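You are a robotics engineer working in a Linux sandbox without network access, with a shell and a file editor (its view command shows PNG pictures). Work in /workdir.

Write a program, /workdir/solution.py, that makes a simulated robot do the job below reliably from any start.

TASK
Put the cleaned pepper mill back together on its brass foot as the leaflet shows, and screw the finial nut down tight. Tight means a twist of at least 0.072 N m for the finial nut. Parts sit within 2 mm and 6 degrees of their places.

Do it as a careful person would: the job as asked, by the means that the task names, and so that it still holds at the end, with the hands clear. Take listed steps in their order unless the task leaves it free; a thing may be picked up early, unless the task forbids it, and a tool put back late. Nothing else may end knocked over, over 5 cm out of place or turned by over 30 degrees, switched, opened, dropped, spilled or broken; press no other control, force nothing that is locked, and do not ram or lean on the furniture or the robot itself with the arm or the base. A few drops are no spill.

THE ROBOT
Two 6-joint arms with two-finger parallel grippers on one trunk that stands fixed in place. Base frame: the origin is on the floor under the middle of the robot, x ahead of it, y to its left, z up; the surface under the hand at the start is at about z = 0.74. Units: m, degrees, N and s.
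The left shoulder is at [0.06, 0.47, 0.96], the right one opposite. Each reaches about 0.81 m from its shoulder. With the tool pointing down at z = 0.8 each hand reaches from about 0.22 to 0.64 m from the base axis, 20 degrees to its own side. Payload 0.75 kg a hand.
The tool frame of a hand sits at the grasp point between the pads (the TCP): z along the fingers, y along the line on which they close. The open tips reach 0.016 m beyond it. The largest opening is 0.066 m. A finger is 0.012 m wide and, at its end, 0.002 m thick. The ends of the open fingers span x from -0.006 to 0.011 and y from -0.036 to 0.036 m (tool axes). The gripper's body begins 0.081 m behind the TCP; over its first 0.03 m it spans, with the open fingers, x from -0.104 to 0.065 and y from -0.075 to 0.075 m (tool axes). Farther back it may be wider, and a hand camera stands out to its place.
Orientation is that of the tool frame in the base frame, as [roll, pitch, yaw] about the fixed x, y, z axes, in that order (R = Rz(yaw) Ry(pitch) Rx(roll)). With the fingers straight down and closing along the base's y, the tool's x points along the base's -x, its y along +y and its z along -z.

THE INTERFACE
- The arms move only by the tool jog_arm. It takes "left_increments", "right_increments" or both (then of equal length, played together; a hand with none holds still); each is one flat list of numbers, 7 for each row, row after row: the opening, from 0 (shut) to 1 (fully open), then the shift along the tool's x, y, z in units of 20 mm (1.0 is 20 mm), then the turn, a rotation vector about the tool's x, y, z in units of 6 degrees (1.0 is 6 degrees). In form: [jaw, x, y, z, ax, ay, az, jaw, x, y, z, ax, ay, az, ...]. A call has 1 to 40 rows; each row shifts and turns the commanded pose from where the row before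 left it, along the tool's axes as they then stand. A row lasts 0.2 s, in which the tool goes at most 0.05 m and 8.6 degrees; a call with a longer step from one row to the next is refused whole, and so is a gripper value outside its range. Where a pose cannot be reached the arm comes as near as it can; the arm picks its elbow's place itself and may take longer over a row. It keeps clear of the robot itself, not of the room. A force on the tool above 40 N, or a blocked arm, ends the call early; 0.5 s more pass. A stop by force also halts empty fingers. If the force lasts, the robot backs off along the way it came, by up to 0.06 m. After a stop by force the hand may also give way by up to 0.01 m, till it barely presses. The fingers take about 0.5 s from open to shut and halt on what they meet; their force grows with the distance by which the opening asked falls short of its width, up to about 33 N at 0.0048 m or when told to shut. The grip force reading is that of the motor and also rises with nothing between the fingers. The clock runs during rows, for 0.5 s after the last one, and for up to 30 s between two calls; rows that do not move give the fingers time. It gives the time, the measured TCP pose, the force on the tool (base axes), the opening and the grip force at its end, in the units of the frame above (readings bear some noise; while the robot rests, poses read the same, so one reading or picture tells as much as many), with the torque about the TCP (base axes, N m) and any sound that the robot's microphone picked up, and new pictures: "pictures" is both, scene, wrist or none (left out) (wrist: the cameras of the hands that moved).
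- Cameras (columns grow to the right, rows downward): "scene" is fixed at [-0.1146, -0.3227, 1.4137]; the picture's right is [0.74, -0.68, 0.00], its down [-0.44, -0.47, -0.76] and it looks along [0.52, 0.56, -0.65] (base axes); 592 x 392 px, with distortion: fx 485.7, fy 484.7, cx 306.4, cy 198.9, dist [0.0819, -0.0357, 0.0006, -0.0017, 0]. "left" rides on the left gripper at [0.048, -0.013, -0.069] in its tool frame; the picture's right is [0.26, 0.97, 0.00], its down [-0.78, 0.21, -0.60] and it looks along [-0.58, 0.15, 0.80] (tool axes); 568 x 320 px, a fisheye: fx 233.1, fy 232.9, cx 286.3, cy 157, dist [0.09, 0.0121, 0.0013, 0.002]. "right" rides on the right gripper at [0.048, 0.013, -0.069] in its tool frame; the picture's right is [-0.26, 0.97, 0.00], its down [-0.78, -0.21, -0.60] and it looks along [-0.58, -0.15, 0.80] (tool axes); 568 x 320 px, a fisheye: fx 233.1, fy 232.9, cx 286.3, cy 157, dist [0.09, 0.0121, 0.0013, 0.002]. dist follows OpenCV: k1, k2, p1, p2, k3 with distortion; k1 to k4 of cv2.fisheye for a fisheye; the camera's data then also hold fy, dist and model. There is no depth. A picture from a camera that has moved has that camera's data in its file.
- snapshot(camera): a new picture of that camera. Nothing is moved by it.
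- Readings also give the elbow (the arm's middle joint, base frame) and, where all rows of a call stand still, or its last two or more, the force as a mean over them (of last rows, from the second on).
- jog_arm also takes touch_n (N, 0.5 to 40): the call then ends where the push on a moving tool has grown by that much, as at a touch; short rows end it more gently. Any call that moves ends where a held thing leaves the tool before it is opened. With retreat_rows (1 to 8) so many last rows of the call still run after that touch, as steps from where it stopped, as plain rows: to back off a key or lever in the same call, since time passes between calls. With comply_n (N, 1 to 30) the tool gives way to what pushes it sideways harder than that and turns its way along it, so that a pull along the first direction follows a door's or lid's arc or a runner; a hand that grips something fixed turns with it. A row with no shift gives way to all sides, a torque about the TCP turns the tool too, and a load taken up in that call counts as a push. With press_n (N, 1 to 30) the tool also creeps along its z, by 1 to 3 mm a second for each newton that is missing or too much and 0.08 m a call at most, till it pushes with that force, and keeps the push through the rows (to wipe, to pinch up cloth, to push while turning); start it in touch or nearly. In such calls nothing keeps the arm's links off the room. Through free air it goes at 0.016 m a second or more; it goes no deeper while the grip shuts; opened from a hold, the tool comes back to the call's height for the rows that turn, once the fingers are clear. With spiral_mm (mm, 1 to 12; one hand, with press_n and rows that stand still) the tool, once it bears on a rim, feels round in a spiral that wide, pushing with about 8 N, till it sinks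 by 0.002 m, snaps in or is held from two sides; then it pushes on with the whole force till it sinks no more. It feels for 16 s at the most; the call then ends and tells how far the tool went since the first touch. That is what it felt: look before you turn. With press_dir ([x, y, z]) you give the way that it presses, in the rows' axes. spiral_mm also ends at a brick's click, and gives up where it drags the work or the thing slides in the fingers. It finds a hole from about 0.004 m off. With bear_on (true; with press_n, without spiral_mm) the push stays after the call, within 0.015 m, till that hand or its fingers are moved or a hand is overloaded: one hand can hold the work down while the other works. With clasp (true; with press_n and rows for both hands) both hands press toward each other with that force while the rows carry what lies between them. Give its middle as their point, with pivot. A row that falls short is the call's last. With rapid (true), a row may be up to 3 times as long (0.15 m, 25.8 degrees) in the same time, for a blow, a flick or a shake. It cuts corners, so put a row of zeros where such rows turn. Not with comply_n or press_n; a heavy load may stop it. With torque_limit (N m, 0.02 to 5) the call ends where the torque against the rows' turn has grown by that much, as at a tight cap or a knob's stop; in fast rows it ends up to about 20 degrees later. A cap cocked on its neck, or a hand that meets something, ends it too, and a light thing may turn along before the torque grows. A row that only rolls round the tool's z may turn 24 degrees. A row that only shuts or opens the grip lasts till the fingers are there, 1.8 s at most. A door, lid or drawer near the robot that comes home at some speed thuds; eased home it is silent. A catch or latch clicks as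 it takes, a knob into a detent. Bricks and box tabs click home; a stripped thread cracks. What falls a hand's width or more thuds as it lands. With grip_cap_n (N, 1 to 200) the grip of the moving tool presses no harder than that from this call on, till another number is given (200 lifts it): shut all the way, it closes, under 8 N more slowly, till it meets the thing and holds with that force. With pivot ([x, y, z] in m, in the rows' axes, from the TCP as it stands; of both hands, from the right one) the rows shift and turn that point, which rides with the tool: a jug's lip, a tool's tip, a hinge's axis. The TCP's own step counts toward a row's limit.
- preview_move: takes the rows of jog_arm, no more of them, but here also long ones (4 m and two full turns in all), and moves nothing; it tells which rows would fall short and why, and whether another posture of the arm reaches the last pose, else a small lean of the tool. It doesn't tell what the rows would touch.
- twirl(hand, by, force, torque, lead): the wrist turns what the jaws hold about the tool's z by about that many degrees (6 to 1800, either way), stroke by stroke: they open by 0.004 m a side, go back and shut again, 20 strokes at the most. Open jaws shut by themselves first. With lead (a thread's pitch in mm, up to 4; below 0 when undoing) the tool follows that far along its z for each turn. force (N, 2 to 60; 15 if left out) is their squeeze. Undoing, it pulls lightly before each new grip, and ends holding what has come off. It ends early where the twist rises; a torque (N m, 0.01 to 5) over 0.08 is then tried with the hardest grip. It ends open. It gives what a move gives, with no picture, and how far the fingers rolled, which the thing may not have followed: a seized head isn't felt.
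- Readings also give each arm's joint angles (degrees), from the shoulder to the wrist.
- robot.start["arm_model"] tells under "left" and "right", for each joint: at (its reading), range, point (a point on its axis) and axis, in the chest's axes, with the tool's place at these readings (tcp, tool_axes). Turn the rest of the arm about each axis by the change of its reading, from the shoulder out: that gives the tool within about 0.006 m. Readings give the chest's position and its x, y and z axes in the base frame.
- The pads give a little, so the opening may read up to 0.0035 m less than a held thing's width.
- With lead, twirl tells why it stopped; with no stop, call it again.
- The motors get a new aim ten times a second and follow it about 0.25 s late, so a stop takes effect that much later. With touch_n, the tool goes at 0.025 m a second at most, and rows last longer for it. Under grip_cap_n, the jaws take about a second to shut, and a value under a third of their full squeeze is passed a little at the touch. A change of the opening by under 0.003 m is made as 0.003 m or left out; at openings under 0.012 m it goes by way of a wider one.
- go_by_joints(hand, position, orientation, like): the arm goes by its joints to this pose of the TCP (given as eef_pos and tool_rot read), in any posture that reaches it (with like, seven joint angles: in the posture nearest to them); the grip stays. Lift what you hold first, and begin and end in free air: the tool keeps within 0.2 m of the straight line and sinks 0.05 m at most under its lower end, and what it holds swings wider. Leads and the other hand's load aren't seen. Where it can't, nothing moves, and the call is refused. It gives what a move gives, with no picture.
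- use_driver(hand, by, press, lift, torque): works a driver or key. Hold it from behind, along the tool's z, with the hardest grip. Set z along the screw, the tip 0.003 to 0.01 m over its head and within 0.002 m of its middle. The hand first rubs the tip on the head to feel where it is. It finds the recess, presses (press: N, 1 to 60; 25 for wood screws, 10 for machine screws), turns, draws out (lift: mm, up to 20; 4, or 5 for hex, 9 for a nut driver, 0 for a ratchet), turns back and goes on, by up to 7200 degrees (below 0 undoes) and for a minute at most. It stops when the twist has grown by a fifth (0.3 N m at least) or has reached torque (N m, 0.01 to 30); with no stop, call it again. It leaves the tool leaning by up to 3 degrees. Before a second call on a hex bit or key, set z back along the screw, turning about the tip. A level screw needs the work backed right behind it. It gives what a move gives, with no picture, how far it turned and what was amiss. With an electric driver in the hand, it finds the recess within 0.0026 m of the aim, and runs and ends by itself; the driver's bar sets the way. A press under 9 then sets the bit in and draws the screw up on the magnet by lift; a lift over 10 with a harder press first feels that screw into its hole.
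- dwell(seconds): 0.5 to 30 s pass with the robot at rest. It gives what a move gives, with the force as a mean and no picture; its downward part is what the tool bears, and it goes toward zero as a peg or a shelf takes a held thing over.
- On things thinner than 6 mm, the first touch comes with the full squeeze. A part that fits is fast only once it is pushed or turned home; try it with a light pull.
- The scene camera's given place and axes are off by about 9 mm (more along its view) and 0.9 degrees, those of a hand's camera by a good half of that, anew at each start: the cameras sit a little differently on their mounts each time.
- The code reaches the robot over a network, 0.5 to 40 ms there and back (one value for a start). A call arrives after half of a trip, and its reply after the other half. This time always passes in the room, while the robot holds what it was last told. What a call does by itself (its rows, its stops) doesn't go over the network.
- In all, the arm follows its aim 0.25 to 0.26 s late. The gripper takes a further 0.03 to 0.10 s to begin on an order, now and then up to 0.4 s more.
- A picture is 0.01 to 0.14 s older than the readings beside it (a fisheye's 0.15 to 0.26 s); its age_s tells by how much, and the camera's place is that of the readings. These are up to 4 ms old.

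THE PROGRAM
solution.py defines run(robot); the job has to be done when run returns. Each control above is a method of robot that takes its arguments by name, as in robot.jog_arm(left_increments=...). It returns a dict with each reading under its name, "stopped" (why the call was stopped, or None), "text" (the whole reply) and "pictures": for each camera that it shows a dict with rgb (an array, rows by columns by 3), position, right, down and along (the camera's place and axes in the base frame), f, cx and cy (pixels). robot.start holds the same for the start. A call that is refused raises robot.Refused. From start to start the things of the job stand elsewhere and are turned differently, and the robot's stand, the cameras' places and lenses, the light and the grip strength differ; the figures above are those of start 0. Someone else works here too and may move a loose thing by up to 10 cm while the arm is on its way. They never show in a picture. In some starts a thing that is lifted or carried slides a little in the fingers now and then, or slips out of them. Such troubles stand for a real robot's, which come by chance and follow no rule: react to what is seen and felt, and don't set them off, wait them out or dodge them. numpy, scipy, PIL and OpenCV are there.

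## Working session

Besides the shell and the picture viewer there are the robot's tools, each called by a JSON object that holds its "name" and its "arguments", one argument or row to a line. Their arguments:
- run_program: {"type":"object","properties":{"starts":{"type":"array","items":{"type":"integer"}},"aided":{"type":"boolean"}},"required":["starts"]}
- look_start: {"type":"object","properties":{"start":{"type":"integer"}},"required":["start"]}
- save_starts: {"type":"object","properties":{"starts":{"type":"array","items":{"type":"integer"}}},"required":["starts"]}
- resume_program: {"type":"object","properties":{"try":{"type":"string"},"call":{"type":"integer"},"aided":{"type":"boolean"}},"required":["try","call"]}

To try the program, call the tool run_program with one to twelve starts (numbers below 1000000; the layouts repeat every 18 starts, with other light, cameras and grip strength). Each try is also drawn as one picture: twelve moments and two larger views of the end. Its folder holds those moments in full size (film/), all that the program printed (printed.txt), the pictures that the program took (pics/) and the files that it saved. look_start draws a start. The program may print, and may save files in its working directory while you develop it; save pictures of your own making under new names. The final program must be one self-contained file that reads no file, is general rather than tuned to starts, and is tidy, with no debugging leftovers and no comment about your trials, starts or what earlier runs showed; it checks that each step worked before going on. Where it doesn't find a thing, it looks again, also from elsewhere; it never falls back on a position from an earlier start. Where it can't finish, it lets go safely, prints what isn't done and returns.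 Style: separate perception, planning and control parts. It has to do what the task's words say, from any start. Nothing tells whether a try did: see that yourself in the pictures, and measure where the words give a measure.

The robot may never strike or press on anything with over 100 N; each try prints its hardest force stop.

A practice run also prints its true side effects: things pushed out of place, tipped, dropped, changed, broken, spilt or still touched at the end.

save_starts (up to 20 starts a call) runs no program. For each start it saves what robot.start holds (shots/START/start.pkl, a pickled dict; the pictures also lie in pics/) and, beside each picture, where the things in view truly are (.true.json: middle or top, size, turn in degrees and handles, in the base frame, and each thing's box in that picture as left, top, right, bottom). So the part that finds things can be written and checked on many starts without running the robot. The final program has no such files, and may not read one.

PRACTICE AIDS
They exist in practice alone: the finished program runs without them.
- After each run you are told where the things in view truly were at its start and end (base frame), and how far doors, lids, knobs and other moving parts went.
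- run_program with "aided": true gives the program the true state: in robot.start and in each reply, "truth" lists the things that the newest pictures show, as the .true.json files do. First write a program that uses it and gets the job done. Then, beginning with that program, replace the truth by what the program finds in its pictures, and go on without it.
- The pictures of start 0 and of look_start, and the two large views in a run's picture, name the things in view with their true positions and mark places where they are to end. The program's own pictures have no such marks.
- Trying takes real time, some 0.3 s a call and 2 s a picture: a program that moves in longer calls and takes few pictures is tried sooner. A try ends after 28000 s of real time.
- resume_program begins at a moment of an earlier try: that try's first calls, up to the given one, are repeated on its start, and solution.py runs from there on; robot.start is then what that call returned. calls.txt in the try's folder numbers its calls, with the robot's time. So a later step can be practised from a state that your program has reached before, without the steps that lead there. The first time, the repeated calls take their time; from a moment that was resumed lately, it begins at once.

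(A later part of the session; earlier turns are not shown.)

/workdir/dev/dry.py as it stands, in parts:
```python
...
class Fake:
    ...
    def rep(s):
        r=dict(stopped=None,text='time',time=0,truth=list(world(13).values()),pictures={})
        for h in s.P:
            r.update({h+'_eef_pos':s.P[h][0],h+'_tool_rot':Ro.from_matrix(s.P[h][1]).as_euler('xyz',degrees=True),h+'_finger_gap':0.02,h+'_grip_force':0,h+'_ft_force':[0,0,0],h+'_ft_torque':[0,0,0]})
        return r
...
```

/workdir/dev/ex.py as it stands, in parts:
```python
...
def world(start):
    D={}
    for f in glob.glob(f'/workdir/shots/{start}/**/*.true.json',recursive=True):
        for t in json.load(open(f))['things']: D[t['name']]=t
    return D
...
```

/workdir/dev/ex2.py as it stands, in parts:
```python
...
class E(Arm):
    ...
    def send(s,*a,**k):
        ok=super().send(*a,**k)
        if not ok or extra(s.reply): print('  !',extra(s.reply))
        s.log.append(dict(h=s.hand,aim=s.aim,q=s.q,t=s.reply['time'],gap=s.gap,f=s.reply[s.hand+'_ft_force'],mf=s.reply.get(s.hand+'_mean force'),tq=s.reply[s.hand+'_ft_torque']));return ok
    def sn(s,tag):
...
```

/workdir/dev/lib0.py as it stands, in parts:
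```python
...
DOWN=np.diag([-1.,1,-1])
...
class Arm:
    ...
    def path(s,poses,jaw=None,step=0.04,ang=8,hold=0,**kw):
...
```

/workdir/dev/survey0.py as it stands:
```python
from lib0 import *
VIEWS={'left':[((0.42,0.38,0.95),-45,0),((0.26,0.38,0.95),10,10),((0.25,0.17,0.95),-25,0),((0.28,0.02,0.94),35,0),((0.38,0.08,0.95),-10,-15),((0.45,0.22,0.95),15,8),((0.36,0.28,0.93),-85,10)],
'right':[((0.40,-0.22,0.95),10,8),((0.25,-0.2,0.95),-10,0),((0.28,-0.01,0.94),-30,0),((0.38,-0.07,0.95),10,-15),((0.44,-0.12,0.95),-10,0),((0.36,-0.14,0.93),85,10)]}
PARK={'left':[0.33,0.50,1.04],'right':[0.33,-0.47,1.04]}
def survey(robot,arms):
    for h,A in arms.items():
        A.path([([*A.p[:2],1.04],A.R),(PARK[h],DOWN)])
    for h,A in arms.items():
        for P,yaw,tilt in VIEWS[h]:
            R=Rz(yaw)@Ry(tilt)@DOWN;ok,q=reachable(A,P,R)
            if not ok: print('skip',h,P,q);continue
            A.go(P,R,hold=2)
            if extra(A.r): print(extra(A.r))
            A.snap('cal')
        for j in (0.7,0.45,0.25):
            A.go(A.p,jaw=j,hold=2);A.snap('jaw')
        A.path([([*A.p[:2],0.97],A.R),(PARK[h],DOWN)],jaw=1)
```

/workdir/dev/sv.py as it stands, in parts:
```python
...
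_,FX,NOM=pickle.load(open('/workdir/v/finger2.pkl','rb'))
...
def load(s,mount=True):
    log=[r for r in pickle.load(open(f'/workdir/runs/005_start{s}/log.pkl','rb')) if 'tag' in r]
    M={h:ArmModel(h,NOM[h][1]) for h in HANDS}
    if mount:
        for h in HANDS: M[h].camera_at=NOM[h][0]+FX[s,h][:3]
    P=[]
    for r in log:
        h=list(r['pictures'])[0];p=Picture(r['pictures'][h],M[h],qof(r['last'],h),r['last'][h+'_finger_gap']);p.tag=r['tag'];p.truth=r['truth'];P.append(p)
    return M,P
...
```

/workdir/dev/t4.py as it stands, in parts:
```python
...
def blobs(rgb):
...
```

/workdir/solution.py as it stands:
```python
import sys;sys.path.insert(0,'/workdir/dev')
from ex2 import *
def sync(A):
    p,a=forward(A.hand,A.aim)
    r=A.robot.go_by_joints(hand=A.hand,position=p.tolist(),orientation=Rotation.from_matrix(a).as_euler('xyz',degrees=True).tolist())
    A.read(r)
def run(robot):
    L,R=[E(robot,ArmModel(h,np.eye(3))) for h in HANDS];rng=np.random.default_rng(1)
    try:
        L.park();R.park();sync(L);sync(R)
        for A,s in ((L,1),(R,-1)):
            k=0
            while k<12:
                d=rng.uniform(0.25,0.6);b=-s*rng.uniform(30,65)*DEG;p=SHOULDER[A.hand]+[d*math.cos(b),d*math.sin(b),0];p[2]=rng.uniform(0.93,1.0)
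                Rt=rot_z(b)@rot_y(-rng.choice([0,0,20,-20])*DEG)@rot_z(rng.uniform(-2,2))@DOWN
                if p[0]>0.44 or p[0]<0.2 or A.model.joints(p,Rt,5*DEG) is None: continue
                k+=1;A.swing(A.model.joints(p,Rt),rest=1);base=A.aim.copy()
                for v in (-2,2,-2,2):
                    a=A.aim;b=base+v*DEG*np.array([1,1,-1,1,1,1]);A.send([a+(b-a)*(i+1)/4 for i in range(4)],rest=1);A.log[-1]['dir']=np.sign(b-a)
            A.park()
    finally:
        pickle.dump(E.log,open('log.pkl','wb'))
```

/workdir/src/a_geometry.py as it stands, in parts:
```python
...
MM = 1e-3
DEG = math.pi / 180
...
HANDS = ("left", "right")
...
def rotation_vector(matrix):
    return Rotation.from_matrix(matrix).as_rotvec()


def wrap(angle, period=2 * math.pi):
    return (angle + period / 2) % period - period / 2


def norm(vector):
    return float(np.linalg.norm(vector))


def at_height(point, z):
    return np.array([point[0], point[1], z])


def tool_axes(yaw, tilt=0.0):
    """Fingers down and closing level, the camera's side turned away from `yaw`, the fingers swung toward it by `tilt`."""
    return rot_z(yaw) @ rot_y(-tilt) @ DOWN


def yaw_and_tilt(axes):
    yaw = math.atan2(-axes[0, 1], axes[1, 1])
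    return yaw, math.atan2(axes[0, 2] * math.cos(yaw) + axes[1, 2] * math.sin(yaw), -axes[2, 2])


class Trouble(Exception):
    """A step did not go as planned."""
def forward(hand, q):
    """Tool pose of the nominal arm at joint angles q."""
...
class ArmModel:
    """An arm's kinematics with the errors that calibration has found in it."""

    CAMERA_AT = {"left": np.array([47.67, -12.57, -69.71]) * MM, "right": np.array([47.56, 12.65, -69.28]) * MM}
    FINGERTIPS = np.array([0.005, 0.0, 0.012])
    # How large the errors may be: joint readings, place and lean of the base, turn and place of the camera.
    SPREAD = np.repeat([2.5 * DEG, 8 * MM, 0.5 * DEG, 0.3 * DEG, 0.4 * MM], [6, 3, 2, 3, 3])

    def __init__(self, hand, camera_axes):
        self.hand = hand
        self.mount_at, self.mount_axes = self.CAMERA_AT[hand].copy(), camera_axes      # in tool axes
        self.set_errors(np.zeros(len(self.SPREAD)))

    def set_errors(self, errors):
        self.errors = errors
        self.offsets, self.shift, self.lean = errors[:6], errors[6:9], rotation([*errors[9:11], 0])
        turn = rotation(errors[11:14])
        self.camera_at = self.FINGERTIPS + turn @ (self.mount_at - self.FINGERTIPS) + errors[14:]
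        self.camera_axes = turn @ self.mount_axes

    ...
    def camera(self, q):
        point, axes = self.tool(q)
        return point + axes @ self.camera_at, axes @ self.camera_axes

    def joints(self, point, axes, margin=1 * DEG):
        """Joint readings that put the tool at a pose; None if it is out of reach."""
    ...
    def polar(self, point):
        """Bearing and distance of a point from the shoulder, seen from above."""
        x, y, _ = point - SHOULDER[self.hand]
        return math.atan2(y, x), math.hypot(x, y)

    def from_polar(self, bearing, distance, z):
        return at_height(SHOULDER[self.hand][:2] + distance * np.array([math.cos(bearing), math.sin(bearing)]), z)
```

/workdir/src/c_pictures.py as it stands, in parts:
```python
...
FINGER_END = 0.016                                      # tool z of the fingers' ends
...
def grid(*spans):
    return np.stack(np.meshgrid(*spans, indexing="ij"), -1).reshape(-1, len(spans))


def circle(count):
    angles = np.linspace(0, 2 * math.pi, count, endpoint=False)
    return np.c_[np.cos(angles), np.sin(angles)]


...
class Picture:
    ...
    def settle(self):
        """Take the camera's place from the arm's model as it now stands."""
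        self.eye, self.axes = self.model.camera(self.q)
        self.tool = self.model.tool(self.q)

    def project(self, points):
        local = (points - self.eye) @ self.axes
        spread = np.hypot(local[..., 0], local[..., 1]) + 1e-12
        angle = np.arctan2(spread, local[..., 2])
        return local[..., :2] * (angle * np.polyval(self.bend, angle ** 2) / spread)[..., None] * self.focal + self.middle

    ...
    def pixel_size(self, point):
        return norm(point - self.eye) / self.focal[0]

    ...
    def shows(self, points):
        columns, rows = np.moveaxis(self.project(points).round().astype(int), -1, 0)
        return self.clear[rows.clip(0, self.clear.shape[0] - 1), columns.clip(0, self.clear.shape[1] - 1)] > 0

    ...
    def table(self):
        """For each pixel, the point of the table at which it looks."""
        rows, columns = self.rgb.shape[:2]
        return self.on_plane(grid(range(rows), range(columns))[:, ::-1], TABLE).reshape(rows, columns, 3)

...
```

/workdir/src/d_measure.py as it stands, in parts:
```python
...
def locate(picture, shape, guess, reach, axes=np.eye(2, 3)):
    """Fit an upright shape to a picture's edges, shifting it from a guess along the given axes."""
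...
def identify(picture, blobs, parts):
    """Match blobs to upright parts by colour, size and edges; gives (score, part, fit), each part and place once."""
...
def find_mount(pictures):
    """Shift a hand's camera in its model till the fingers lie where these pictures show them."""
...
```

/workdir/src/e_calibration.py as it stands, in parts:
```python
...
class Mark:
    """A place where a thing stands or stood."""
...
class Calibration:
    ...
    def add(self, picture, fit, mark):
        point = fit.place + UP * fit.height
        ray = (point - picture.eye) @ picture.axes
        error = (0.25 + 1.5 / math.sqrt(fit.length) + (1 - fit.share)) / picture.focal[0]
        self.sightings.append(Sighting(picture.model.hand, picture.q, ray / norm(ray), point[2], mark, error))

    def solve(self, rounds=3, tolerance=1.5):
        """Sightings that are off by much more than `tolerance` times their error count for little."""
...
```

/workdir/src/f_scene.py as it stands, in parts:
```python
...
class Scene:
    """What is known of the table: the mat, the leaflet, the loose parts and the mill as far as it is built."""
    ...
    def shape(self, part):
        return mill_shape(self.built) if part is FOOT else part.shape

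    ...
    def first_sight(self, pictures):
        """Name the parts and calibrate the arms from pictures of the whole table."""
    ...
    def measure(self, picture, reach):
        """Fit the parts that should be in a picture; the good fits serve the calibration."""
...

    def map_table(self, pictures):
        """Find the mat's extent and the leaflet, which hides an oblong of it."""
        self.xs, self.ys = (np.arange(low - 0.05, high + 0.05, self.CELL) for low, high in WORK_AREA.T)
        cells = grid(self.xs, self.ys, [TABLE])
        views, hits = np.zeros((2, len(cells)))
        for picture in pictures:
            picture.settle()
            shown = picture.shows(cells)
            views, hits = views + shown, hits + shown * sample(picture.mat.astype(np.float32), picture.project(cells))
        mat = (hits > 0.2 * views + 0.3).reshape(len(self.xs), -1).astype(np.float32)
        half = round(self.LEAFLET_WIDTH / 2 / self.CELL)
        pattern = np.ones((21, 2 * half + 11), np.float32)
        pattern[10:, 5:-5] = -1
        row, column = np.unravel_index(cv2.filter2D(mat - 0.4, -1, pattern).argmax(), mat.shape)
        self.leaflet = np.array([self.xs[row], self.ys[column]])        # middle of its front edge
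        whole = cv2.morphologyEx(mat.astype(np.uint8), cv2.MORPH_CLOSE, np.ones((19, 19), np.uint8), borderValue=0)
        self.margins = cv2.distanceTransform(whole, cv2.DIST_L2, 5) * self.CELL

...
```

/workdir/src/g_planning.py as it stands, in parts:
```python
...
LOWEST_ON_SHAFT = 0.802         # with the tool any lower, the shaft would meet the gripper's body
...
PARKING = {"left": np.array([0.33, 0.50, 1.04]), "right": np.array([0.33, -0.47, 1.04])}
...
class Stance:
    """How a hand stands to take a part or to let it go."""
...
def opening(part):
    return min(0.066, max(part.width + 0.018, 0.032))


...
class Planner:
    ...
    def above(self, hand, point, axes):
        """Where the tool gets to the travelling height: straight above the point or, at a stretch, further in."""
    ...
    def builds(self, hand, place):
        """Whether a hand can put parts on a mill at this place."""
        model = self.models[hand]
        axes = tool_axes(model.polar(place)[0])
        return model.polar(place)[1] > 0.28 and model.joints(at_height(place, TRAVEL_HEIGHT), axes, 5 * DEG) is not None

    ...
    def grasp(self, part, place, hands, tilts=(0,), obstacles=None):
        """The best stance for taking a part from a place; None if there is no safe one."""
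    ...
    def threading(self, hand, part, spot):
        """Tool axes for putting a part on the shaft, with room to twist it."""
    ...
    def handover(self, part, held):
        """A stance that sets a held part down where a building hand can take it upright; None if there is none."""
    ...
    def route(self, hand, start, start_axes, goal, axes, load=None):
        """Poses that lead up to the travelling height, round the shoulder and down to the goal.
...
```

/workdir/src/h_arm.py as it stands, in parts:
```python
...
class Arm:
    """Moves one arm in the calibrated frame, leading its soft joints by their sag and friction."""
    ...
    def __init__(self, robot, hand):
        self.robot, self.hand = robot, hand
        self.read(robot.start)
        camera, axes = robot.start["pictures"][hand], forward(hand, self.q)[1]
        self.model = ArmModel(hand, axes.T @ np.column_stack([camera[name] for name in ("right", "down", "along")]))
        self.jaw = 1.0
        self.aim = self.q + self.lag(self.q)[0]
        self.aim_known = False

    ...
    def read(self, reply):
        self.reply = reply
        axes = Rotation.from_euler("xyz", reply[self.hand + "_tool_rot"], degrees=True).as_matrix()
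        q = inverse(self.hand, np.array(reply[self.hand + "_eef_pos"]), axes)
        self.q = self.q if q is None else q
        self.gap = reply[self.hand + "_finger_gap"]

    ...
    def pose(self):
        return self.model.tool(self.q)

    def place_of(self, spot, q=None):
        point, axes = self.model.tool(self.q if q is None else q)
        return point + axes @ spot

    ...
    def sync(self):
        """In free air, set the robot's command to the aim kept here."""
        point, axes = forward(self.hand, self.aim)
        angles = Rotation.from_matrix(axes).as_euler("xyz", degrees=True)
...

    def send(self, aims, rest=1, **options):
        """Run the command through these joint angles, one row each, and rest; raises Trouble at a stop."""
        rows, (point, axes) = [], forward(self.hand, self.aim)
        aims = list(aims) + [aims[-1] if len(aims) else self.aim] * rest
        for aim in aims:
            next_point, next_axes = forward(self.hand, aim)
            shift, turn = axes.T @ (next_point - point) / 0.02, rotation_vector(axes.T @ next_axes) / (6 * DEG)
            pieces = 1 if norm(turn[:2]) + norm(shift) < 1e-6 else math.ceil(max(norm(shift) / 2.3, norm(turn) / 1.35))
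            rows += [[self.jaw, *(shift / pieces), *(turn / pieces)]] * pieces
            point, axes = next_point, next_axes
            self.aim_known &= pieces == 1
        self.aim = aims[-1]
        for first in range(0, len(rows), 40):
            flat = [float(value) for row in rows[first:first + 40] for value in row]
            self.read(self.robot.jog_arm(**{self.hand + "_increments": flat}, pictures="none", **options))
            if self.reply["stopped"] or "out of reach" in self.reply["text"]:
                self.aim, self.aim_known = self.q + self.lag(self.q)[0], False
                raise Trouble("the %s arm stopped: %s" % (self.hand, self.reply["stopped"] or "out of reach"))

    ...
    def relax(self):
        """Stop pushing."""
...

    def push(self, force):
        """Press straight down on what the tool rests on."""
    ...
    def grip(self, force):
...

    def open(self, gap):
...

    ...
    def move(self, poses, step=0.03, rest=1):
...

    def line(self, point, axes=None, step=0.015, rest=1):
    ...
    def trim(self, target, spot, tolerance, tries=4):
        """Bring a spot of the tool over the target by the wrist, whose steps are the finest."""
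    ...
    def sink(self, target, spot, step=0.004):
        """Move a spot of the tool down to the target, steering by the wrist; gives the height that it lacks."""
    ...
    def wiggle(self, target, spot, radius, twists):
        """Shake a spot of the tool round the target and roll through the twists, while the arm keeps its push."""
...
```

```bash
cd /workdir; python - <<'E'
s=open('src/a_geometry.py').read()
s=s.replace('''    CAMERA_AT = {"left": np.array([47.67, -12.57, -69.71]) * MM, "right": np.array([47.56, 12.65, -69.28]) * MM}\n''','')
s=s.replace('''    def __init__(self, hand, camera_axes):
        self.hand = hand
        self.mount_at, self.mount_axes = self.CAMERA_AT[hand].copy(), camera_axes      # in tool axes''','''    def __init__(self, hand, mount_at, mount_axes):
        self.hand, self.mount_at, self.mount_axes = hand, mount_at, mount_axes      # the camera's, in tool axes''')
open('src/a_geometry.py','w').write(s)
s=open('dev/sv.py').read().replace("ArmModel(h,NOM[h][1])","ArmModel(h,NOM[h][0].copy(),NOM[h][1])");open('dev/sv.py','w').write(s)
s=open('src/h_arm.py').read()
s=s.replace('''        camera, axes = robot.start["pictures"][hand], forward(hand, self.q)[1]
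        self.model = ArmModel(hand, axes.T @ np.column_stack([camera[name] for name in ("right", "down", "along")]))
''','''        camera, (point, axes) = robot.start["pictures"][hand], forward(hand, self.q)
        self.model = ArmModel(hand, axes.T @ (camera["position"] - point),
                              axes.T @ np.column_stack([camera[name] for name in ("right", "down", "along")]))
''')
a=s.index("    def send(self");b=s.index("        for first in range(0, len(rows), 40):")
s=s[:a]+'''    def rows(self, start, end):
        """Rows of jog_arm that take the command from one set of joint angles to another."""
        (point, axes), (next_point, next_axes) = forward(self.hand, start), forward(self.hand, end)
        shift, turn = axes.T @ (next_point - point) / 0.02, rotation_vector(axes.T @ next_axes) / (6 * DEG)
        if norm(shift) > 2.4 or norm(turn) > (3.9 if np.array_equal(start[:5], end[:5]) else 1.4):
            return self.rows(start, (start + end) / 2) + self.rows((start + end) / 2, end)
        return [[self.jaw, *shift, *turn]]

    def send(self, aims, rest=1, **options):
        """Run the command through these joint angles and rest for some rows; raises Trouble at a stop."""
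        aims = [self.aim, *aims]
        rows = [row for pair in itertools.pairwise(aims) for row in self.rows(*pair)] + [[self.jaw] + [0] * 6] * rest
        self.aim = aims[-1]
'''+s[b:]
open('src/h_arm.py','w').write(s)
E
cat > dev/z1.py <<'E'
from sv import *
from survey0 import VIEWS
M,P=load(0,False);p0={h:[p for p in P if p.model.hand==h][0] for h in HANDS}
X,Y=np.arange(0.2,0.6,0.02),np.arange(-0.3,0.52,0.02);g=grid(X,Y,[0.75])
def cov(h,v):
    p=p0[h];q=M[h].joints(np.array(v[:3]),tool_axes(v[3]*DEG,v[4]*DEG),6*DEG)
    if q is None: return None
    p.q=q;p.settle();ok=np.linalg.norm(g-p.eye,axis=1)/233<0.0015
    for d in circle(6): ok&=p.shows(g+[*(d*0.03),0])
    return ok
V={h:[(*P,y,-t) for P,y,t in VIEWS[h]] for h in HANDS}
if len(sys.argv)>1: V=eval(sys.argv[1])
for h in HANDS:
    for v in V[h]:
        c=cov(h,v);print(h,v,None if c is None else c.sum())
for hs in (HANDS,):
    C=sum(c for h in hs for v in V[h] for c in [cov(h,v)] if c is not None).reshape(len(X),len(Y))
    for x,r in zip(X[::-1],C[::-1]): print('%.2f'%x,''.join(str(min(9,a)) for a in r[::-1]))
E
python dev/z1.py; python dev/z1.py "{'left':[(0.44,0.44,0.95,-10,10),(0.26,0.42,0.95,0,10),(0.30,0.33,0.93,80,0),(0.25,0.17,0.95,-25,0),(0.28,0.03,0.94,35,0),(0.40,0.10,0.95,-10,15),(0.45,0.25,0.95,15,10),(0.36,0.28,0.93,-85,-10)],'right':[(0.44,-0.2,0.95,10,10),(0.26,-0.18,0.95,10,0),(0.28,-0.02,0.94,-20,0),(0.40,-0.06,0.95,20,15),(0.36,-0.12,0.93,85,-10)]}"
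```

```text
left (0.42, 0.38, 0.95, -45, 0) 121
left (0.26, 0.38, 0.95, 10, -10) 118
left (0.25, 0.17, 0.95, -25, 0) 130
left (0.28, 0.02, 0.94, 35, 0) 116
left (0.38, 0.08, 0.95, -10, 15) 117
left (0.45, 0.22, 0.95, 15, -8) 133
left (0.36, 0.28, 0.93, -85, -10) 149
right (0.4, -0.22, 0.95, 10, -8) 105
right (0.25, -0.2, 0.95, -10, 0) 101
right (0.28, -0.01, 0.94, -30, 0) 121
right (0.38, -0.07, 0.95, 10, 15) 119
right (0.44, -0.12, 0.95, -10, 0) 123
right (0.36, -0.14, 0.93, 85, -10) 150
0.58 01000001132111110000000000000011122210000
0.56 11100112333211110000000000000011233333210
0.54 11111223333221110011112312111122333333221
0.52 11111222333222111111133332111122244332211
0.50 11111222233222321121233334211222244442211
0.48 11111122233222222233322344422322234443111
0.46 11111112233322233334332233445332334443111
0.44 00111123233333333343432333344565434443322
0.42 00012334333333345465433333344556445553332
0.40 01111233333333333544421111234433345544442
0.38 11111222334433122344443212234443333444443
0.36 11111222145322223334444323544433333233334
0.34 11111122234333333333343333444222222111222
0.32 01111123222232332333323334432222212111122
0.30 01111113112223332122211223322222221111111
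0.28 01111122222322322212211122112222221111111
0.26 01111122223322211112221110111112221111111
0.24 11111111112211111122222211111112211111111
0.22 11111111100110001112222111121112211111111
0.20 11111110000110011111111111111112211100111
left (0.44, 0.44, 0.95, -10, 10) 73
left (0.26, 0.42, 0.95, 0, 10) 79
left (0.3, 0.33, 0.93, 80, 0) 105
left (0.25, 0.17, 0.95, -25, 0) 130
left (0.28, 0.03, 0.94, 35, 0) 114
left (0.4, 0.1, 0.95, -10, 15) 117
left (0.45, 0.25, 0.95, 15, 10) 119
left (0.36, 0.28, 0.93, -85, -10) 149
right (0.44, -0.2, 0.95, 10, 10) 87
right (0.26, -0.18, 0.95, 10, 0) 107
right (0.28, -0.02, 0.94, -20, 0) 130
right (0.4, -0.06, 0.95, 20, 15) 117
right (0.36, -0.12, 0.93, 85, -10) 150
0.58 11111111122111000011110000000000222111110
0.56 11111232222111101222222111111111322222111
0.54 11112232333111122222211211111111333222211
0.52 11111234332122222221111111211112333332111
0.50 11111334443233222121111233223222333333111
0.48 11122234443333211222112334333322333332211
0.46 11122224444432222223222344554343333322211
0.44 00011112333222222234433333444453322211111
0.42 01122222342222233243322211222344422211010
0.40 11122221232221122555322111223334332111100
0.38 22122220231111124444443111233333332111100
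0.36 22232211132222223444453221333223321111100
0.34 22233222343333233334453333332223321111100
0.32 22232223343332212333343333211123221111111
0.30 22222223333211111122211222111123211111111
0.28 22222222222211111122211132222223311111111
0.26 22211122222211111122221211222223322221111
0.24 11111111111111111122222322111122212221111
0.22 11000111111110001112222111110122111110000
0.20 00000011111110111111110111110022111110000
```

```bash
cd /workdir; cat > dev/z2.py <<'E'
import sys;sys.argv=sys.argv[:1]
import io,contextlib
with contextlib.redirect_stdout(io.StringIO()): from z1 import *
rng=np.random.default_rng(0);C={h:[] for h in HANDS}
for h in HANDS:
    for x,y,yaw,t in itertools.product((0.26,0.32,0.38,0.44),np.arange(-0.2,0.45,0.08),(-90,-45,0,45,90),(-10,10)):
        d=M[h].polar(np.array([x,y,0]))[1]
        if d<0.24 or d>0.55 or (h=='right' and y>0.05): continue
        v=(x,round(float(y),2),0.95,yaw,t);c=cov(h,v)
        if c is not None: C[h].append((v,c))
w=((g[:,0]>0.21)&(g[:,0]<0.57)&(g[:,1]>-0.27)&(g[:,1]<0.47))*1+0.1
def score(sel):
    t=sum(c for h,(v,c) in sel);own={h:sum(c for k,(v,c) in sel if k==h) for h in HANDS}
    return -(w*np.exp(-0.9*t)).sum()-0.25*(w*np.exp(-0.8*own['right'])*(g[:,1]<0.2)).sum()-0.25*(w*np.exp(-0.8*own['left'])*(g[:,1]>-0.1)).sum()
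best=None
for r in range(12):
    sel=[(h,C[h][rng.integers(len(C[h]))]) for h in ['left']*8+['right']*6]
    for it in range(4):
        for i in range(len(sel)):
            h=sel[i][0];sel[i]=max([(h,c) for c in C[h]],key=lambda e:score(sel[:i]+[e]+sel[i+1:]))
    if best is None or score(sel)>score(best): best=list(sel)
print({h:sorted(v for k,(v,c) in best if k==h) for h in HANDS})
T=sum(c for h,(v,c) in best).reshape(len(X),len(Y))
for x,r in zip(X[::-1],T[::-1]): print('%.2f'%x,''.join(str(min(9,a)) for a in r[::-1]))
E
time python dev/z2.py
```

```text
{'left': [(0.26, 0.2, 0.95, 0, -10), (0.32, 0.12, 0.95, 0, -10), (0.38, 0.04, 0.95, 45, -10), (0.38, 0.36, 0.95, 45, -10), (0.44, 0.12, 0.95, -45, 10), (0.44, 0.2, 0.95, 45, -10), (0.44, 0.28, 0.95, 45, -10), (0.44, 0.36, 0.95, 45, -10)], 'right': [(0.26, -0.04, 0.95, 0, -10), (0.38, -0.12, 0.95, -90, -10), (0.38, -0.12, 0.95, -45, -10), (0.38, -0.04, 0.95, 90, 10), (0.44, -0.12, 0.95, -45, -10), (0.44, -0.12, 0.95, 45, -10)]}
0.58 00111011101232222222222321322232101110100
0.56 01111111112232212221222134322222101112110
0.54 11122211232334222213221245432332211222211
0.52 11223221222244332223321445533233223332211
0.50 12233223233333432333312244434333223333221
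0.48 22233323333433223444443222354333233333321
0.46 22233333333333323333444223243433233333320
0.44 22233334344332333333443323333434333333230
0.42 12222333343333344433333344442554444433220
0.40 11122223333333244433332234423655543322220
0.38 11122223323332244323332224424555433322220
0.36 01122223222322232323332223434444433322110
0.34 00122233222323232213332234335434333321110
0.32 11123332323333322212223444333343333322210
0.30 01122332133333322212222434233333333322200
0.28 01222332143333322333323333122223332232100
0.26 11222232223333224443333333222222233332100
0.24 01112321222233222333334333322222233222100
0.22 01111221112222111221112121222222222222000
0.20 00111111112111100011111111112222122220000
real	0m6.161s
user	0m6.296s
sys	0m0.028s
```

```bash
cd /workdir; python - <<'E'
s=open('src/f_scene.py').read()
s=s.replace('''    def map_table(self''','''    def observe(self, picture):
        """Take in a picture: refine the calibration and follow parts that have been moved or were missing."""
        fits = self.measure(picture, 4 * MM)
        standing = [part for part in self.marks if not (part in fits and fits[part].absent)]
        strange = [blob for blob in picture.blobs() if not any(self.covers(picture, part, blob) for part in standing)]
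        unseen = [part for part in self.loose if not (part in fits and fits[part].good)]
        for score, part, fit in identify(picture, strange, [part for part in unseen if self.shape(part) is not None]):
            if fit.share > 0.85 and score > (4 if part in standing else 1.5):
                self.marks[part] = Mark(fit.place)
                self.calibration.add(picture, fit, self.marks[part])
        self.calibration.solve(1)
        picture.settle()

    def covers(self, picture, part, blob):
        """Whether a blob lies where a part should show."""
        heights = np.arange(0, SHAFT_TOP if part is FOOT else part.height, 4 * MM)
        axis = self.place(part) + heights[:, None] * UP
        distances = np.linalg.norm(picture.project(axis) - blob.pixel, axis=1) * [picture.pixel_size(point) for point in axis]
        return (distances < np.where(heights < self.shape(part).height, part.radius, 0) + 6 * MM).any()

    def renew(self, part, place=None):
        """A part has been touched, so older sightings no longer tell where it is."""
        self.marks[part] = Mark(at_height(self.place(part) if place is None else place, TABLE))

    def map_table(self''')
open('src/f_scene.py','w').write(s)
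E
cat > src/i_job.py <<'E'
from h_arm import *
# =====================================================================
# Control: the job
# =====================================================================

# Poses (x, y, z, yaw and tilt in degrees) from which the hands' cameras cover the table.
VIEWS = {"left": [(0.36, 0.38, 0.95, 45, -10), (0.44, 0.36, 0.96, 30, -5), (0.44, 0.22, 0.95, 45, -10),
                  (0.44, 0.12, 0.95, -45, 10), (0.37, 0.05, 0.95, 45, -10), (0.28, 0.05, 0.94, 0, -10),
                  (0.26, 0.22, 0.97, 0, -10), (0.36, 0.28, 0.93, -85, -10)],
         "right": [(0.38, -0.14, 0.95, -60, -10), (0.44, -0.12, 0.96, -30, -10), (0.26, -0.04, 0.95, 0, -10),
                   (0.38, -0.05, 0.95, 20, 15), (0.44, -0.14, 0.97, 45, -10), (0.36, -0.14, 0.93, 85, -10)]}


class Job:
    TRIES = 6
    GRIP_FORCE = 22

    def __init__(self, robot):
        self.arms = {hand: Arm(robot, hand) for hand in HANDS}
        models = {hand: arm.model for hand, arm in self.arms.items()}
        self.scene = Scene(models)
        self.planner = Planner(self.scene, models)
        self.arm = None         # the arm at work; the other one is parked
        self.hold = None        # the stance in which it holds scene.held

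    def run(self):
        self.survey()
        self.insist(self.place_foot)
        for part in PARTS[1:]:
            self.insist(self.fit, part)
        self.park()

    def insist(self, step, *arguments):
        for _ in range(self.TRIES):
            try:
                return step(*arguments)
            except Trouble as trouble:
                print("Trying again, since", trouble)
                self.recover()
        raise Trouble("%s failed %d times" % (step.__name__, self.TRIES))

    def recover(self):
        arm = self.arm
        point, axes = arm.pose
        if self.scene.held and not self.still_held():
            self.scene.held = None
        if not self.scene.held:
            arm.open(max(arm.gap, 0.02) + 0.012)
        arm.line(self.planner.above(arm.hand, point, axes), step=0.01)
        arm.sync()

    # ----- moving about

    def use(self, hand):
        if self.arm is not self.arms[hand]:
            self.park()
            self.arm = self.arms[hand]
        return self.arm

    def park(self):
        if self.arm:
            self.go(PARKING[self.arm.hand], DOWN)
            self.arm = None

    def go(self, point, axes):
        load = self.scene.held and (self.scene.held, self.hold.spot)
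        self.arm.move(self.planner.route(self.arm.hand, *self.arm.pose, point, axes, load), rest=2)
        self.check_hold()

    def still_held(self):
        return self.arm.gap > self.scene.held.width * 0.6

    def check_hold(self):
        if self.scene.held and not self.still_held():
            raise Trouble("the %s has left the fingers" % self.scene.held.name)

    # ----- looking

    def survey(self):
        for arm in self.arms.values():
            arm.sync()
            arm.move([(at_height(arm.pose[0], 1.04), arm.pose[1]), (PARKING[arm.hand], DOWN)], step=0.04)
        pictures = []
        for hand, arm in self.arms.items():
            for *point, yaw, tilt in VIEWS[hand]:
                arm.line(np.array(point), tool_axes(yaw * DEG, tilt * DEG), step=0.04, rest=2)
                pictures.append(arm.picture())
            fingers = [pictures[-1]]
            for gap in (0.046, 0.03, 0.017):
                arm.open(gap)
                fingers.append(arm.picture())
            arm.model.mount_at = arm.model.mount_at + find_mount(fingers)[0]
            arm.model.set_errors(arm.model.errors)
            arm.jaw = 1.0
            arm.move([(at_height(arm.pose[0], 0.97), arm.pose[1]), (PARKING[hand], DOWN)], step=0.04)
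        for picture in pictures:
            picture.settle()
        self.scene.first_sight(pictures)
        for part in PARTS:
            self.find(part)

    def look(self):
        picture = self.arm.picture()
        self.scene.observe(picture)
        return picture

    def find(self, part):
        """Make sure that a part's place is known, looking the table over if it isn't."""
        for hand in sorted(HANDS, key=lambda hand: self.arms[hand] is not self.arm):
            for *point, yaw, tilt in VIEWS[hand]:
                if part in self.scene.marks:
                    return
                self.use(hand).jaw = 1.0
                self.go(np.array(point), tool_axes(yaw * DEG, tilt * DEG))
                self.look()
        if part not in self.scene.marks:
            raise Trouble("the %s is not to be seen" % part.name)

    def sight(self, part, expected):
        """Where a part stands that should be close below the hand."""
        picture = self.look()
        fit = locate(picture, self.scene.shape(part), self.scene.place(part), 3 * MM)
        if fit.strength < 0.5:
            del self.scene.marks[part]
        if fit.strength < 0.5 or norm(fit.place - expected) > 8 * MM:
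            raise Trouble("the %s is not where it was" % part.name)
        return fit.place

    # ----- taking and setting down

    def take(self, part, stance):
        arm, axes = self.use(stance.hand), stance.axes
        arm.jaw = opening(part) / arm.FULL_GAP
        self.go(stance.point + UP * 0.05, axes)
        place = self.sight(part, stance.point + axes @ stance.spot)
        arm.line(place + UP * 0.014 - axes @ stance.spot, axes, step=0.012, rest=2)
        place = self.sight(part, place)
        self.close_on(part, place, stance.spot)
        fit = locate(arm.picture(), part.shape, place, 3 * MM)
        point, axes = arm.pose
        self.hold = Stance(arm.hand, point, stance.axes, axes.T @ (fit.place - point), stance.room, stance.merit)
        self.scene.held = part
        del self.scene.marks[part]
        arm.line(point + UP * 0.05, step=0.01)
        self.check_hold()

    def close_on(self, part, place, spot, force=GRIP_FORCE):
        """From a little above, bring the open fingers round a part and grip it."""
        arm = self.arm
        target, end = place + UP * part.grip, spot + arm.pose[1].T @ UP * part.grip
        arm.trim(target, end, 1.2 * MM, 2)
        for _ in range(4):
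            lack = arm.sink(target, end)
            if abs(lack) < 1.5 * MM or lack > 6 * MM:
                break
        if abs(lack) > 2.5 * MM:
            raise Trouble("the fingers don't get down round the %s" % part.name)
        arm.trim(target, end, 0.8 * MM)
        arm.grip(force)
        if abs(arm.gap - part.width) > 3 * MM:
            raise Trouble("the fingers have missed the %s" % part.name)

    def set_down(self, stance):
        arm, part = self.arm, self.scene.held
        place = stance.point + stance.axes @ stance.spot
        self.go(stance.point + UP * 0.05, stance.axes)
        arm.line(stance.point + UP * 0.01, stance.axes, step=0.012)
        arm.sink(arm.place_of(stance.spot) * [1, 1, 0] + UP * (TABLE - 3 * MM), stance.spot)
        self.scene.renew(part, arm.place_of(stance.spot))
        self.let_go()
        arm.line(arm.pose[0] + UP * 0.05, step=0.012, rest=2)
        self.look()

    def let_go(self):
        self.arm.relax()
        self.arm.open(opening(self.scene.held))
        self.scene.held = None

    def fetch(self, part):
        """Get a part into a hand that can put it on the mill, upright."""
        for _ in range(3):
            self.find(part)
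            place, builders = self.scene.place(part), self.planner.builders()
            stance = self.planner.grasp(part, place, builders)
            if stance:
                return self.take(part, stance)
            stance = self.planner.grasp(part, place, HANDS, (0, 10, -10, 20, -20, 30, -30))
            if not stance:
                raise Trouble("no hand can get at the %s" % part.name)
            self.take(part, stance)
            setting = self.planner.handover(part, self.hold)
            if not setting:
                raise Trouble("there is no room for the %s" % part.name)
            self.set_down(setting)

    # ----- building

    def place_foot(self):
        self.find(FOOT)
        here = self.scene.place(FOOT)
        sites = self.planner.site()
        for site in sites[:20]:
            if site is here:
                return
            hands = [hand for hand in HANDS if self.planner.builds(hand, site)]
            stance = self.planner.grasp(FOOT, here, hands, (0, 10, -10, 20, -20, 30, -30))
            if stance and self.planner.setting(FOOT, site, stance):
                self.take(FOOT, stance)
                self.set_down(self.planner.setting(FOOT, site, self.hold))
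                return
        raise Trouble("there is no place to build at")

    def fit(self, part):
        if not self.scene.held:
            self.fetch(part)
        shaft = self.thread(part)
        if part is NUT:
            self.screw(shaft)
        else:
            self.let_go()
        self.scene.built += 1
        self.scene.renew(FOOT)
        arm = self.arm
        arm.line(at_height(arm.pose[0], 0.915), step=0.015, rest=2)
        self.look()
        bearing, distance = arm.model.polar(shaft)
        arm.jaw = 1.0
        arm.line(arm.model.from_polar(bearing, max(distance - 0.1, 0.2), 0.91), tool_axes(bearing), step=0.03, rest=2)
        self.look()

    def thread(self, part):
        """Put the held part over the shaft and bring it as far down as the hand can go."""
        arm, scene, spot = self.arm, self.scene, self.hold.spot
        axes = self.planner.threading(arm.hand, part, spot)
        if part is NUT:
            axes = tool_axes(arm.model.polar(scene.place(FOOT))[0] + 160 * DEG)
        self.go(scene.place(FOOT) + UP * (SHAFT_TOP + 0.022) - axes @ (spot + [part.radius, 0, 0]), axes)
        arm.picture()
        arm.line(scene.place(FOOT) + UP * (SHAFT_TOP + 0.018) - axes @ spot, axes, rest=2)
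        picture = arm.picture()
        spot = arm.pose[1].T @ (locate(picture, part.shape, arm.place_of(spot), 3 * MM).place - arm.pose[0])
        shaft = scene.place(FOOT)
        arm.trim(shaft, spot, 1.5 * MM, 1)
        arm.sink(shaft + UP * (SHAFT_TOP + 5 * MM), spot)
        arm.trim(shaft, spot, 0.6 * MM)
        rest = 128 * MM if part is NUT else part.seat
        lowest = max(rest, LOWEST_ON_SHAFT - TABLE - spot[2])

        def height():
            return arm.place_of(spot)[2] - TABLE

        while height() > lowest + 2.5 * MM:
            goal = max(height() - (9 * MM if height() > 0.1 else 14 * MM), lowest - (5 * MM if lowest == rest else 0))
            arm.sink(shaft + UP * goal, spot)
            before = height()
            if before > max(goal + 4.5 * MM, lowest + 2.5 * MM):
                for radius, twists in self.shakes(part, before):
                    arm.wiggle(shaft, spot, radius, twists)
                    if height() < before - 2.5 * MM:
                        break
                else:
                    raise Trouble("the %s sticks %.0f mm above its place" % (part.name, (height() - rest) / MM))
        if lowest == rest:
            arm.sink(shaft + UP * (height() - 6 * MM), spot)
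            arm.wiggle(shaft, spot, 1.2 * MM, 3 * DEG * np.sin(np.arange(9) * math.pi / 4))
        return shaft

    @staticmethod
    def shakes(part, height):
        """Radii and twists with which to work a part past what holds it up at this height."""
        if part.keyed and abs(height - SHAFT_SQUARE) < 5 * MM:
            yield 1.0 * MM, np.linspace(0, 20, 12) * DEG
            yield 1.0 * MM, np.linspace(0, 25, 14) * DEG
            for _ in range(4):
                yield 1.2 * MM, np.linspace(0, -25, 14) * DEG
            for _ in range(4):
                yield 1.8 * MM, np.linspace(0, 25, 14) * DEG
        else:
            for radius in (1.2, 2.0, 2.8):
                yield radius * MM, 4 * DEG * np.sin(np.arange(13) * math.pi / 4)

    def screw(self, shaft):
        arm, roll = self.arm, np.eye(6)[5]
        spot, axes = self.hold.spot, arm.pose[1]
        axes = tool_axes(yaw_and_tilt(axes)[0])
        twists = []
        for stroke in range(11):
            arm.push(4 if stroke < 5 else 14)
            for end in np.linspace(arm.aim[5], -162 * DEG, 4 if stroke < 5 else 7)[1:]:
                arm.send([arm.aim + roll * turn for turn in np.linspace(0, end - arm.aim[5], math.ceil((arm.aim[5] - end) / (14 * DEG)) + 1)[1:]], rest=2)
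                twists.append(-arm.reply[arm.hand + "_ft_torque"][2])
                print("stroke", stroke, "twist %.3f" % twists[-1], "force", arm.reply.get(arm.hand + "_mean force"), (arm.place_of(spot) - shaft) * 1e3)
                tight = stroke >= 5 and np.mean(twists[-2:]) > np.median(twists[:15]) + 0.11
                if tight:
                    break
            arm.relax()
            arm.open(0.034)
            self.scene.held = None
            if tight:
                return
            arm.send([arm.aim + roll * turn for turn in np.linspace(0, 160 * DEG - arm.aim[5], 16)[1:]], rest=2)
            place = shaft + UP * max(NUT.seat, (128 - 0.72 * (stroke + 1)) * MM)
            picture = arm.picture()
            fit = locate(picture, NUT.shape, place, 3 * MM)
            print("nut at", (fit.place - shaft) * 1e3, fit.strength)
            shaft = at_height(fit.place, TABLE)
            spot = np.array([0.7 * MM, 0, FINGER_END + NUT.grip])
            arm.line(fit.place + UP * 6 * MM - axes @ spot, axes)
            self.close_on(NUT, fit.place, spot, 33)


def run(robot):
    Job(robot).run()
E
cat > dev/wrap.py <<'E'
"""development wrapper: logs calls, pictures and truth around the real program"""
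import sys,pickle,traceback,glob,os;sys.path[:0]=['/workdir/dev']
import numpy as np
np.set_printoptions(precision=1,suppress=True,linewidth=200)
def install(G,robot,verbose=True):
    LOG=[];T={};Arm=G['Arm'];Job=G['Job'];cur={}
    def where():
        return '/'.join(f.name for f in traceback.extract_stack()[:-2] if f.name in ('survey','place_foot','fit','fetch','take','close_on','set_down','thread','screw','find','recover','trim','sink','wiggle','grip','open','relax','push','go','line','sync','inspect','unscrew','right_up','reseat','tighten','stroke','regrip','stand_up'))
    send=Arm.send;picture=Arm.picture;init=Job.__init__
    def _init(s,*a): init(s,*a);cur['job']=s
    def _send(s,*a,**k):
        try: return send(s,*a,**k)
        finally:
            j=cur['job'];r=s.reply
            LOG.append(dict(k='move',w=where(),h=s.hand,t=r['time'],aim=s.aim,q=s.q,gap=s.gap,pose=s.pose,f=r[s.hand+'_ft_force'],mf=r.get(s.hand+'_mean force'),tq=r[s.hand+'_ft_torque'],built=j.scene.built,held=j.scene.held and j.scene.held.name,spot=j.hold and j.hold.spot))
            x=[l for l in r['text'].split('\n') if not l.startswith(('time','left_','right_','chest','left joints','right joints','stops so far'))]
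            if x: print('  ! %.0f'%r['time'],where(),x)
    def _picture(s):
        got={}
        class R:
            def snapshot(_,**k): got.update(robot.snapshot(**k));return got
        s.robot=R()
        try: p=picture(s)
        finally: s.robot=robot
        j=cur['job'];d=dict(got['pictures'][s.hand]);d['rgb']=G['cv2'].imencode('.png',d['rgb'])[1]
        tr={t['name']:t for t in got.get('truth',[])};T.update(tr)
        LOG.append(dict(k='pic',w=where(),h=s.hand,t=s.reply['time'],q=s.q,gap=s.gap,data=d,truth=tr,model=(s.model.mount_at,s.model.mount_axes,s.model.errors),built=j.scene.built,held=j.scene.held and j.scene.held.name,spot=j.hold and j.hold.spot,marks={p.name:m.place for p,m in j.scene.marks.items()}))
        return p
    Arm.send=_send;Arm.picture=_picture;Job.__init__=_init
    def trace(name):
        f=getattr(Job,name)
        def g(s,*a,**k):
            d=[x.name if hasattr(x,'name') else '%s yaw %.0f tilt %.0f room %.0f at %s'%(x.hand,*np.degrees(G['yaw_and_tilt'](x.axes)),x.room*1e3,np.round(x.point[:2]*100)) for x in a if hasattr(x,'name') or hasattr(x,'room')]
            print('%.0f'%max(A.reply['time'] for A in s.arms.values()),name,*d,flush=True);return f(s,*a,**k)
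        setattr(Job,name,g)
    for n in ('take','set_down','thread'):
        if hasattr(Job,n): trace(n)
    return LOG
def go(path,robot,main=None):
    G={'__name__':'prog'};import types;m=types.ModuleType('prog');sys.modules['prog']=m;G=m.__dict__
    src=open(path).read();open('prog.py','w').write(src)
    exec(compile(src,'prog.py','exec'),G);LOG=install(G,robot)
    try: (main or (lambda G,r:G['run'](r)))(G,robot)
    finally: pickle.dump(LOG,open('log.pkl','wb'))
E
cat > dev/build.py <<'E'
import glob,re,sys
parts=[re.sub(r'\Afrom \w+ import \*\n','',open(f).read()).strip('\n') for f in sorted(glob.glob('/workdir/src/*.py'))]
open('/workdir/v/built.py','w').write('\n\n\n'.join(parts)+'\n')
if 'final' in sys.argv: open('/workdir/solution.py','w').write(open('/workdir/v/built.py').read())
else: open('/workdir/solution.py','w').write("import sys;sys.path.insert(0,'/workdir/dev')\nimport wrap\ndef run(robot): wrap.go('/workdir/v/built.py',robot)\n")
E
python dev/build.py; cat dev/dry.py
cat > dev/z3.py <<'E'
"""planning on the true layouts"""
from sv import *
from i_job import *
def scene(s):
    W=world(s);M={h:ArmModel(h,*NOM[h]) for h in HANDS};S=Scene(M);L=W['pepper mill leaflet']['centre']
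    S.leaflet=np.array([L[0]-0.096,L[1]]);S.marks={p:Mark(at_height(W[p.name]['centre'],TABLE)) for p in PARTS}
    x0=L[0]-0.45+(0 if s not in(5,) else 0)
    S.margin=lambda p:min(p[0]-max(0.155,L[0]-0.45),S.leaflet[0]-p[0] if abs(p[1]-L[1])<0.23 else 1,p[1]+0.2,0.5-p[1],0.7-p[0])
    return S,Planner(S,M)
TL=(0,10,-10,20,-20,30,-30)
def d(st): return '%s%d/%d r%.0f'%(st.hand[0],*np.degrees(yaw_and_tilt(st.axes)).round(),st.room*1e3)
if __name__=='__main__':
  for s in map(int,sys.argv[1:]):
    S,P=scene(s);t=time.time();here=S.place(FOOT);sites=P.site();out=[]
    for site in sites[:20]:
        if site is here: out.append('stay %s'%here[:2]);break
        st=P.grasp(FOOT,here,[h for h in HANDS if P.builds(h,site)],TL)
        if st and P.setting(FOOT,site,st): out.append('foot %s %s->%s'%(d(st),here[:2],site[:2]));S.renew(FOOT,site);break
    else: print(s,'NO SITE');continue
    out.append(''.join(h[0] for h in P.builders()))
    for part in PARTS[1:]:
        st=P.grasp(part,S.place(part),P.builders())
        if not st:
            st=P.grasp(part,S.place(part),HANDS,TL)
            if not st: out.append('**%s NONE**'%part.name)
            else:
                del S.marks[part];se=P.handover(part,st);out.append('[%s %s -> %s]'%(part.name,d(st),se and (d(se),se.point[:2])))
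        else: out.append(d(st))
        S.marks.pop(part,None);S.built+=1
    print(s,'%.0fs'%(time.time()-t),*out)
E
(python dev/z3.py 0 1 2 3 4 5 6 7 8 & python dev/z3.py 9 10 11 12 13 14 15 16 17; wait) | sort -n
```

```text
import sys;sys.path[:0]=['/workdir','/workdir/dev','/workdir/src']
from ex2 import *
from lib0 import pose,Ro
import solution,os
st=pickle.load(open('/workdir/shots/13/start.pkl','rb'))
class Fake:
    def __init__(s):
        s.start=st;s.P={h:pose(st,h) for h in ('left','right')};s.n=0;s.rows=0;s.pics=0
    def rep(s):
        r=dict(stopped=None,text='time',time=0,truth=list(world(13).values()),pictures={})
        for h in s.P:
            r.update({h+'_eef_pos':s.P[h][0],h+'_tool_rot':Ro.from_matrix(s.P[h][1]).as_euler('xyz',degrees=True),h+'_finger_gap':0.02,h+'_grip_force':0,h+'_ft_force':[0,0,0],h+'_ft_torque':[0,0,0]})
        return r
    def jog_arm(s,**k):
        s.n+=1
        for h in s.P:
            for r in np.reshape(k.get(h+'_increments',[]),(-1,7)):
                assert norm(r[1:4])<2.5 and norm(r[4:])*6<8.6,r
                p,R=s.P[h];s.P[h]=(p+R@r[1:4]*0.02,R@rotation(np.radians(r[4:]*6)));s.rows+=1
        return s.rep()
    def twirl(s,**k): return s.rep()
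    def snapshot(s,camera): s.pics+=1;return s.rep()
os.chdir('/tmp');f=Fake();solution.run(f);print(f.n,f.rows,f.pics)
0 1s stay [0.41 0.21] l l-47/0 r18 l-56/0 r49 l-134/0 r13 l-32/0 r29 l-14/0 r50 [brass band r57/0 r44 -> ('r63/0 r31', array([ 0.29, -0.02]))] l176/0 r43 [drive plate l3/20 r19 -> ('l-67/20 r28', array([0.37, 0.08]))] l10/0 r20 l-66/0 r8
1 1s foot l-43/0 r28 [0.45 0.1 ]->[ 0.24 -0.03] lr l175/0 r19 l-177/0 r23 r77/0 r17 l-76/0 r24 l-50/0 r21 r50/0 r21 r54/0 r23 l-41/0 r31 l-35/0 r46 l-16/0 r34
2 1s stay [0.49 0.21] l l-44/0 r24 l-71/0 r20 l-9/0 r29 l-71/0 r18 l-8/0 r50 [brass band r22/20 r19 -> ('r64/20 r21', array([ 0.29, -0.  ]))] l-47/0 r44 [drive plate r53/0 r50 -> ('r66/0 r19', array([0.27, 0.  ]))] l-46/0 r28 [finial nut l-3/30 r26 -> ('l-67/30 r38', array([0.37, 0.25]))]
3 1s foot l-43/0 r50 [0.31 0.23]->[0.28 0.  ] lr l-37/0 r19 l-45/0 r25 l-74/0 r16 r61/0 r23 l-17/0 r50 r52/0 r29 r18/0 r36 l-47/0 r49 l-23/0 r22 l-21/0 r50
4 1s stay [0.37 0.28] l l-48/0 r20 [ring burr r42/10 r13 -> ('r93/10 r20', array([ 0.27, -0.06]))] l35/0 r21 l-61/0 r47 l-42/0 r35 [brass band r51/0 r46 -> ('r63/0 r31', array([ 0.29, -0.02]))] [short barrel r46/0 r50 -> ('r63/0 r31', array([ 0.29, -0.02]))] [drive plate r35/0 r50 -> ('r63/0 r31', array([ 0.29, -0.02]))] l-52/0 r18 l-53/0 r11
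5 NO SITE
6 1s foot r53/0 r50 [ 0.35 -0.08]->[0.24 0.02] lr l-6/0 r19 r48/0 r15 [spring l-49/10 r16 -> ('l-38/10 r23', array([0.45, 0.16]))] [shaft guide r-89/-30 r15 -> ('r98/-30 r28', array([ 0.45, -0.15]))] l-33/0 r45 r44/0 r50 l-26/0 r23 l-61/0 r27 l-161/0 r22 l-33/0 r36
7 1s foot l-40/0 r50 [0.46 0.13]->[ 0.29 -0.04] lr l-59/0 r22 r53/0 r27 l-140/0 r6 l-87/0 r22 l-38/0 r50 r53/0 r20 r39/0 r50 r157/0 r16 l-30/0 r50 l-88/0 r15
8 1s foot l-58/0 r50 [0.29 0.1 ]->[0.24 0.  ] lr l-175/0 r28 l-41/0 r29 l-178/0 r12 r56/0 r29 l-31/0 r50 l-76/0 r22 r40/0 r50 r78/0 r21 l-87/0 r19 l-28/0 r32
9 1s foot l-38/0 r22 [0.51 0.11]->[0.28 0.  ] lr [cone burr r64/10 r18 -> ('r72/10 r20', array([ 0.41, -0.16]))] l-52/0 r23 l-84/0 r18 [shaft guide l-29/20 r18 -> ('l180/20 r23', array([0.49, 0.22]))] l-33/0 r47 r51/0 r36 r46/0 r50 l-44/0 r50 l-22/0 r50 l-9/0 r46
10 1s foot l-67/10 r50 [ 0.29 -0.09]->[0.29 0.21] l l19/0 r20 l-58/0 r21 l-61/0 r50 l-36/0 r22 l-53/0 r24 [brass band r41/0 r33 -> ('r63/0 r31', array([ 0.29, -0.02]))] [short barrel r28/20 r22 -> ('r64/20 r23', array([ 0.29, -0.  ]))] l-70/0 r16 l-13/0 r50 [finial nut l-48/10 r50 -> ('l-48/10 r34', array([0.39, 0.1 ]))]
11 1s stay [0.29 0.01] lr l-59/0 r12 l-45/0 r16 l-88/0 r15 l-48/0 r38 l-23/0 r21 r54/0 r40 r50/0 r21 l-174/0 r16 l-34/0 r28 l52/0 r8
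12 1s stay [0.44 0.18] l l-7/0 r28 [ring burr r56/0 r37 -> ('r176/0 r6', array([ 0.21, -0.04]))] l-147/0 r8 l-88/0 r11 l-3/0 r50 l-49/0 r23 [short barrel r11/0 r31 -> ('r175/0 r23', array([0.23, 0.  ]))] l-31/0 r16 l-60/0 r34 l-60/0 r50
13 1s foot l-46/0 r36 [0.44 0.08]->[0.24 0.06] lr l-127/0 r17 r53/0 r8 l1/0 r41 l-98/0 r20 l-47/0 r35 l-41/0 r45 r88/0 r21 r93/0 r7 l-12/0 r50 l-54/0 r35
14 1s stay [0.47 0.14] l l-94/0 r19 l-62/0 r19 l-54/0 r23 l-59/0 r17 l-25/0 r35 l-62/0 r38 l-48/0 r24 [drive plate r45/0 r26 -> ('r158/0 r20', array([0.25, 0.  ]))] l14/0 r18 l-5/0 r50
15 1s foot l-56/0 r50 [0.33 0.07]->[0.24 0.03] lr r75/0 r18 r52/0 r32 r-22/0 r19 l-42/0 r26 l-40/0 r34 l-54/0 r26 r37/0 r50 l-90/0 r24 l15/0 r16 r52/0 r50
16 1s foot l-37/0 r50 [0.3  0.29]->[0.31 0.02] lr l-177/0 r16 l12/0 r15 l-174/0 r12 r175/0 r16 l-42/0 r33 r52/0 r42 r48/0 r21 r33/0 r25 l-169/0 r15 l-139/0 r7
17 1s stay [0.44 0.18] l l-57/0 r9 [ring burr r51/0 r37 -> ('r49/0 r23', array([ 0.27, -0.04]))] l-84/0 r15 l-63/0 r27 l-22/0 r47 l-30/0 r11 [short barrel r39/0 r21 -> ('r63/0 r31', array([ 0.29, -0.02]))] [drive plate l-58/10 r20 -> ('l-53/10 r25', array([0.35, 0.08]))] l-67/0 r29 l-44/0 r22
```

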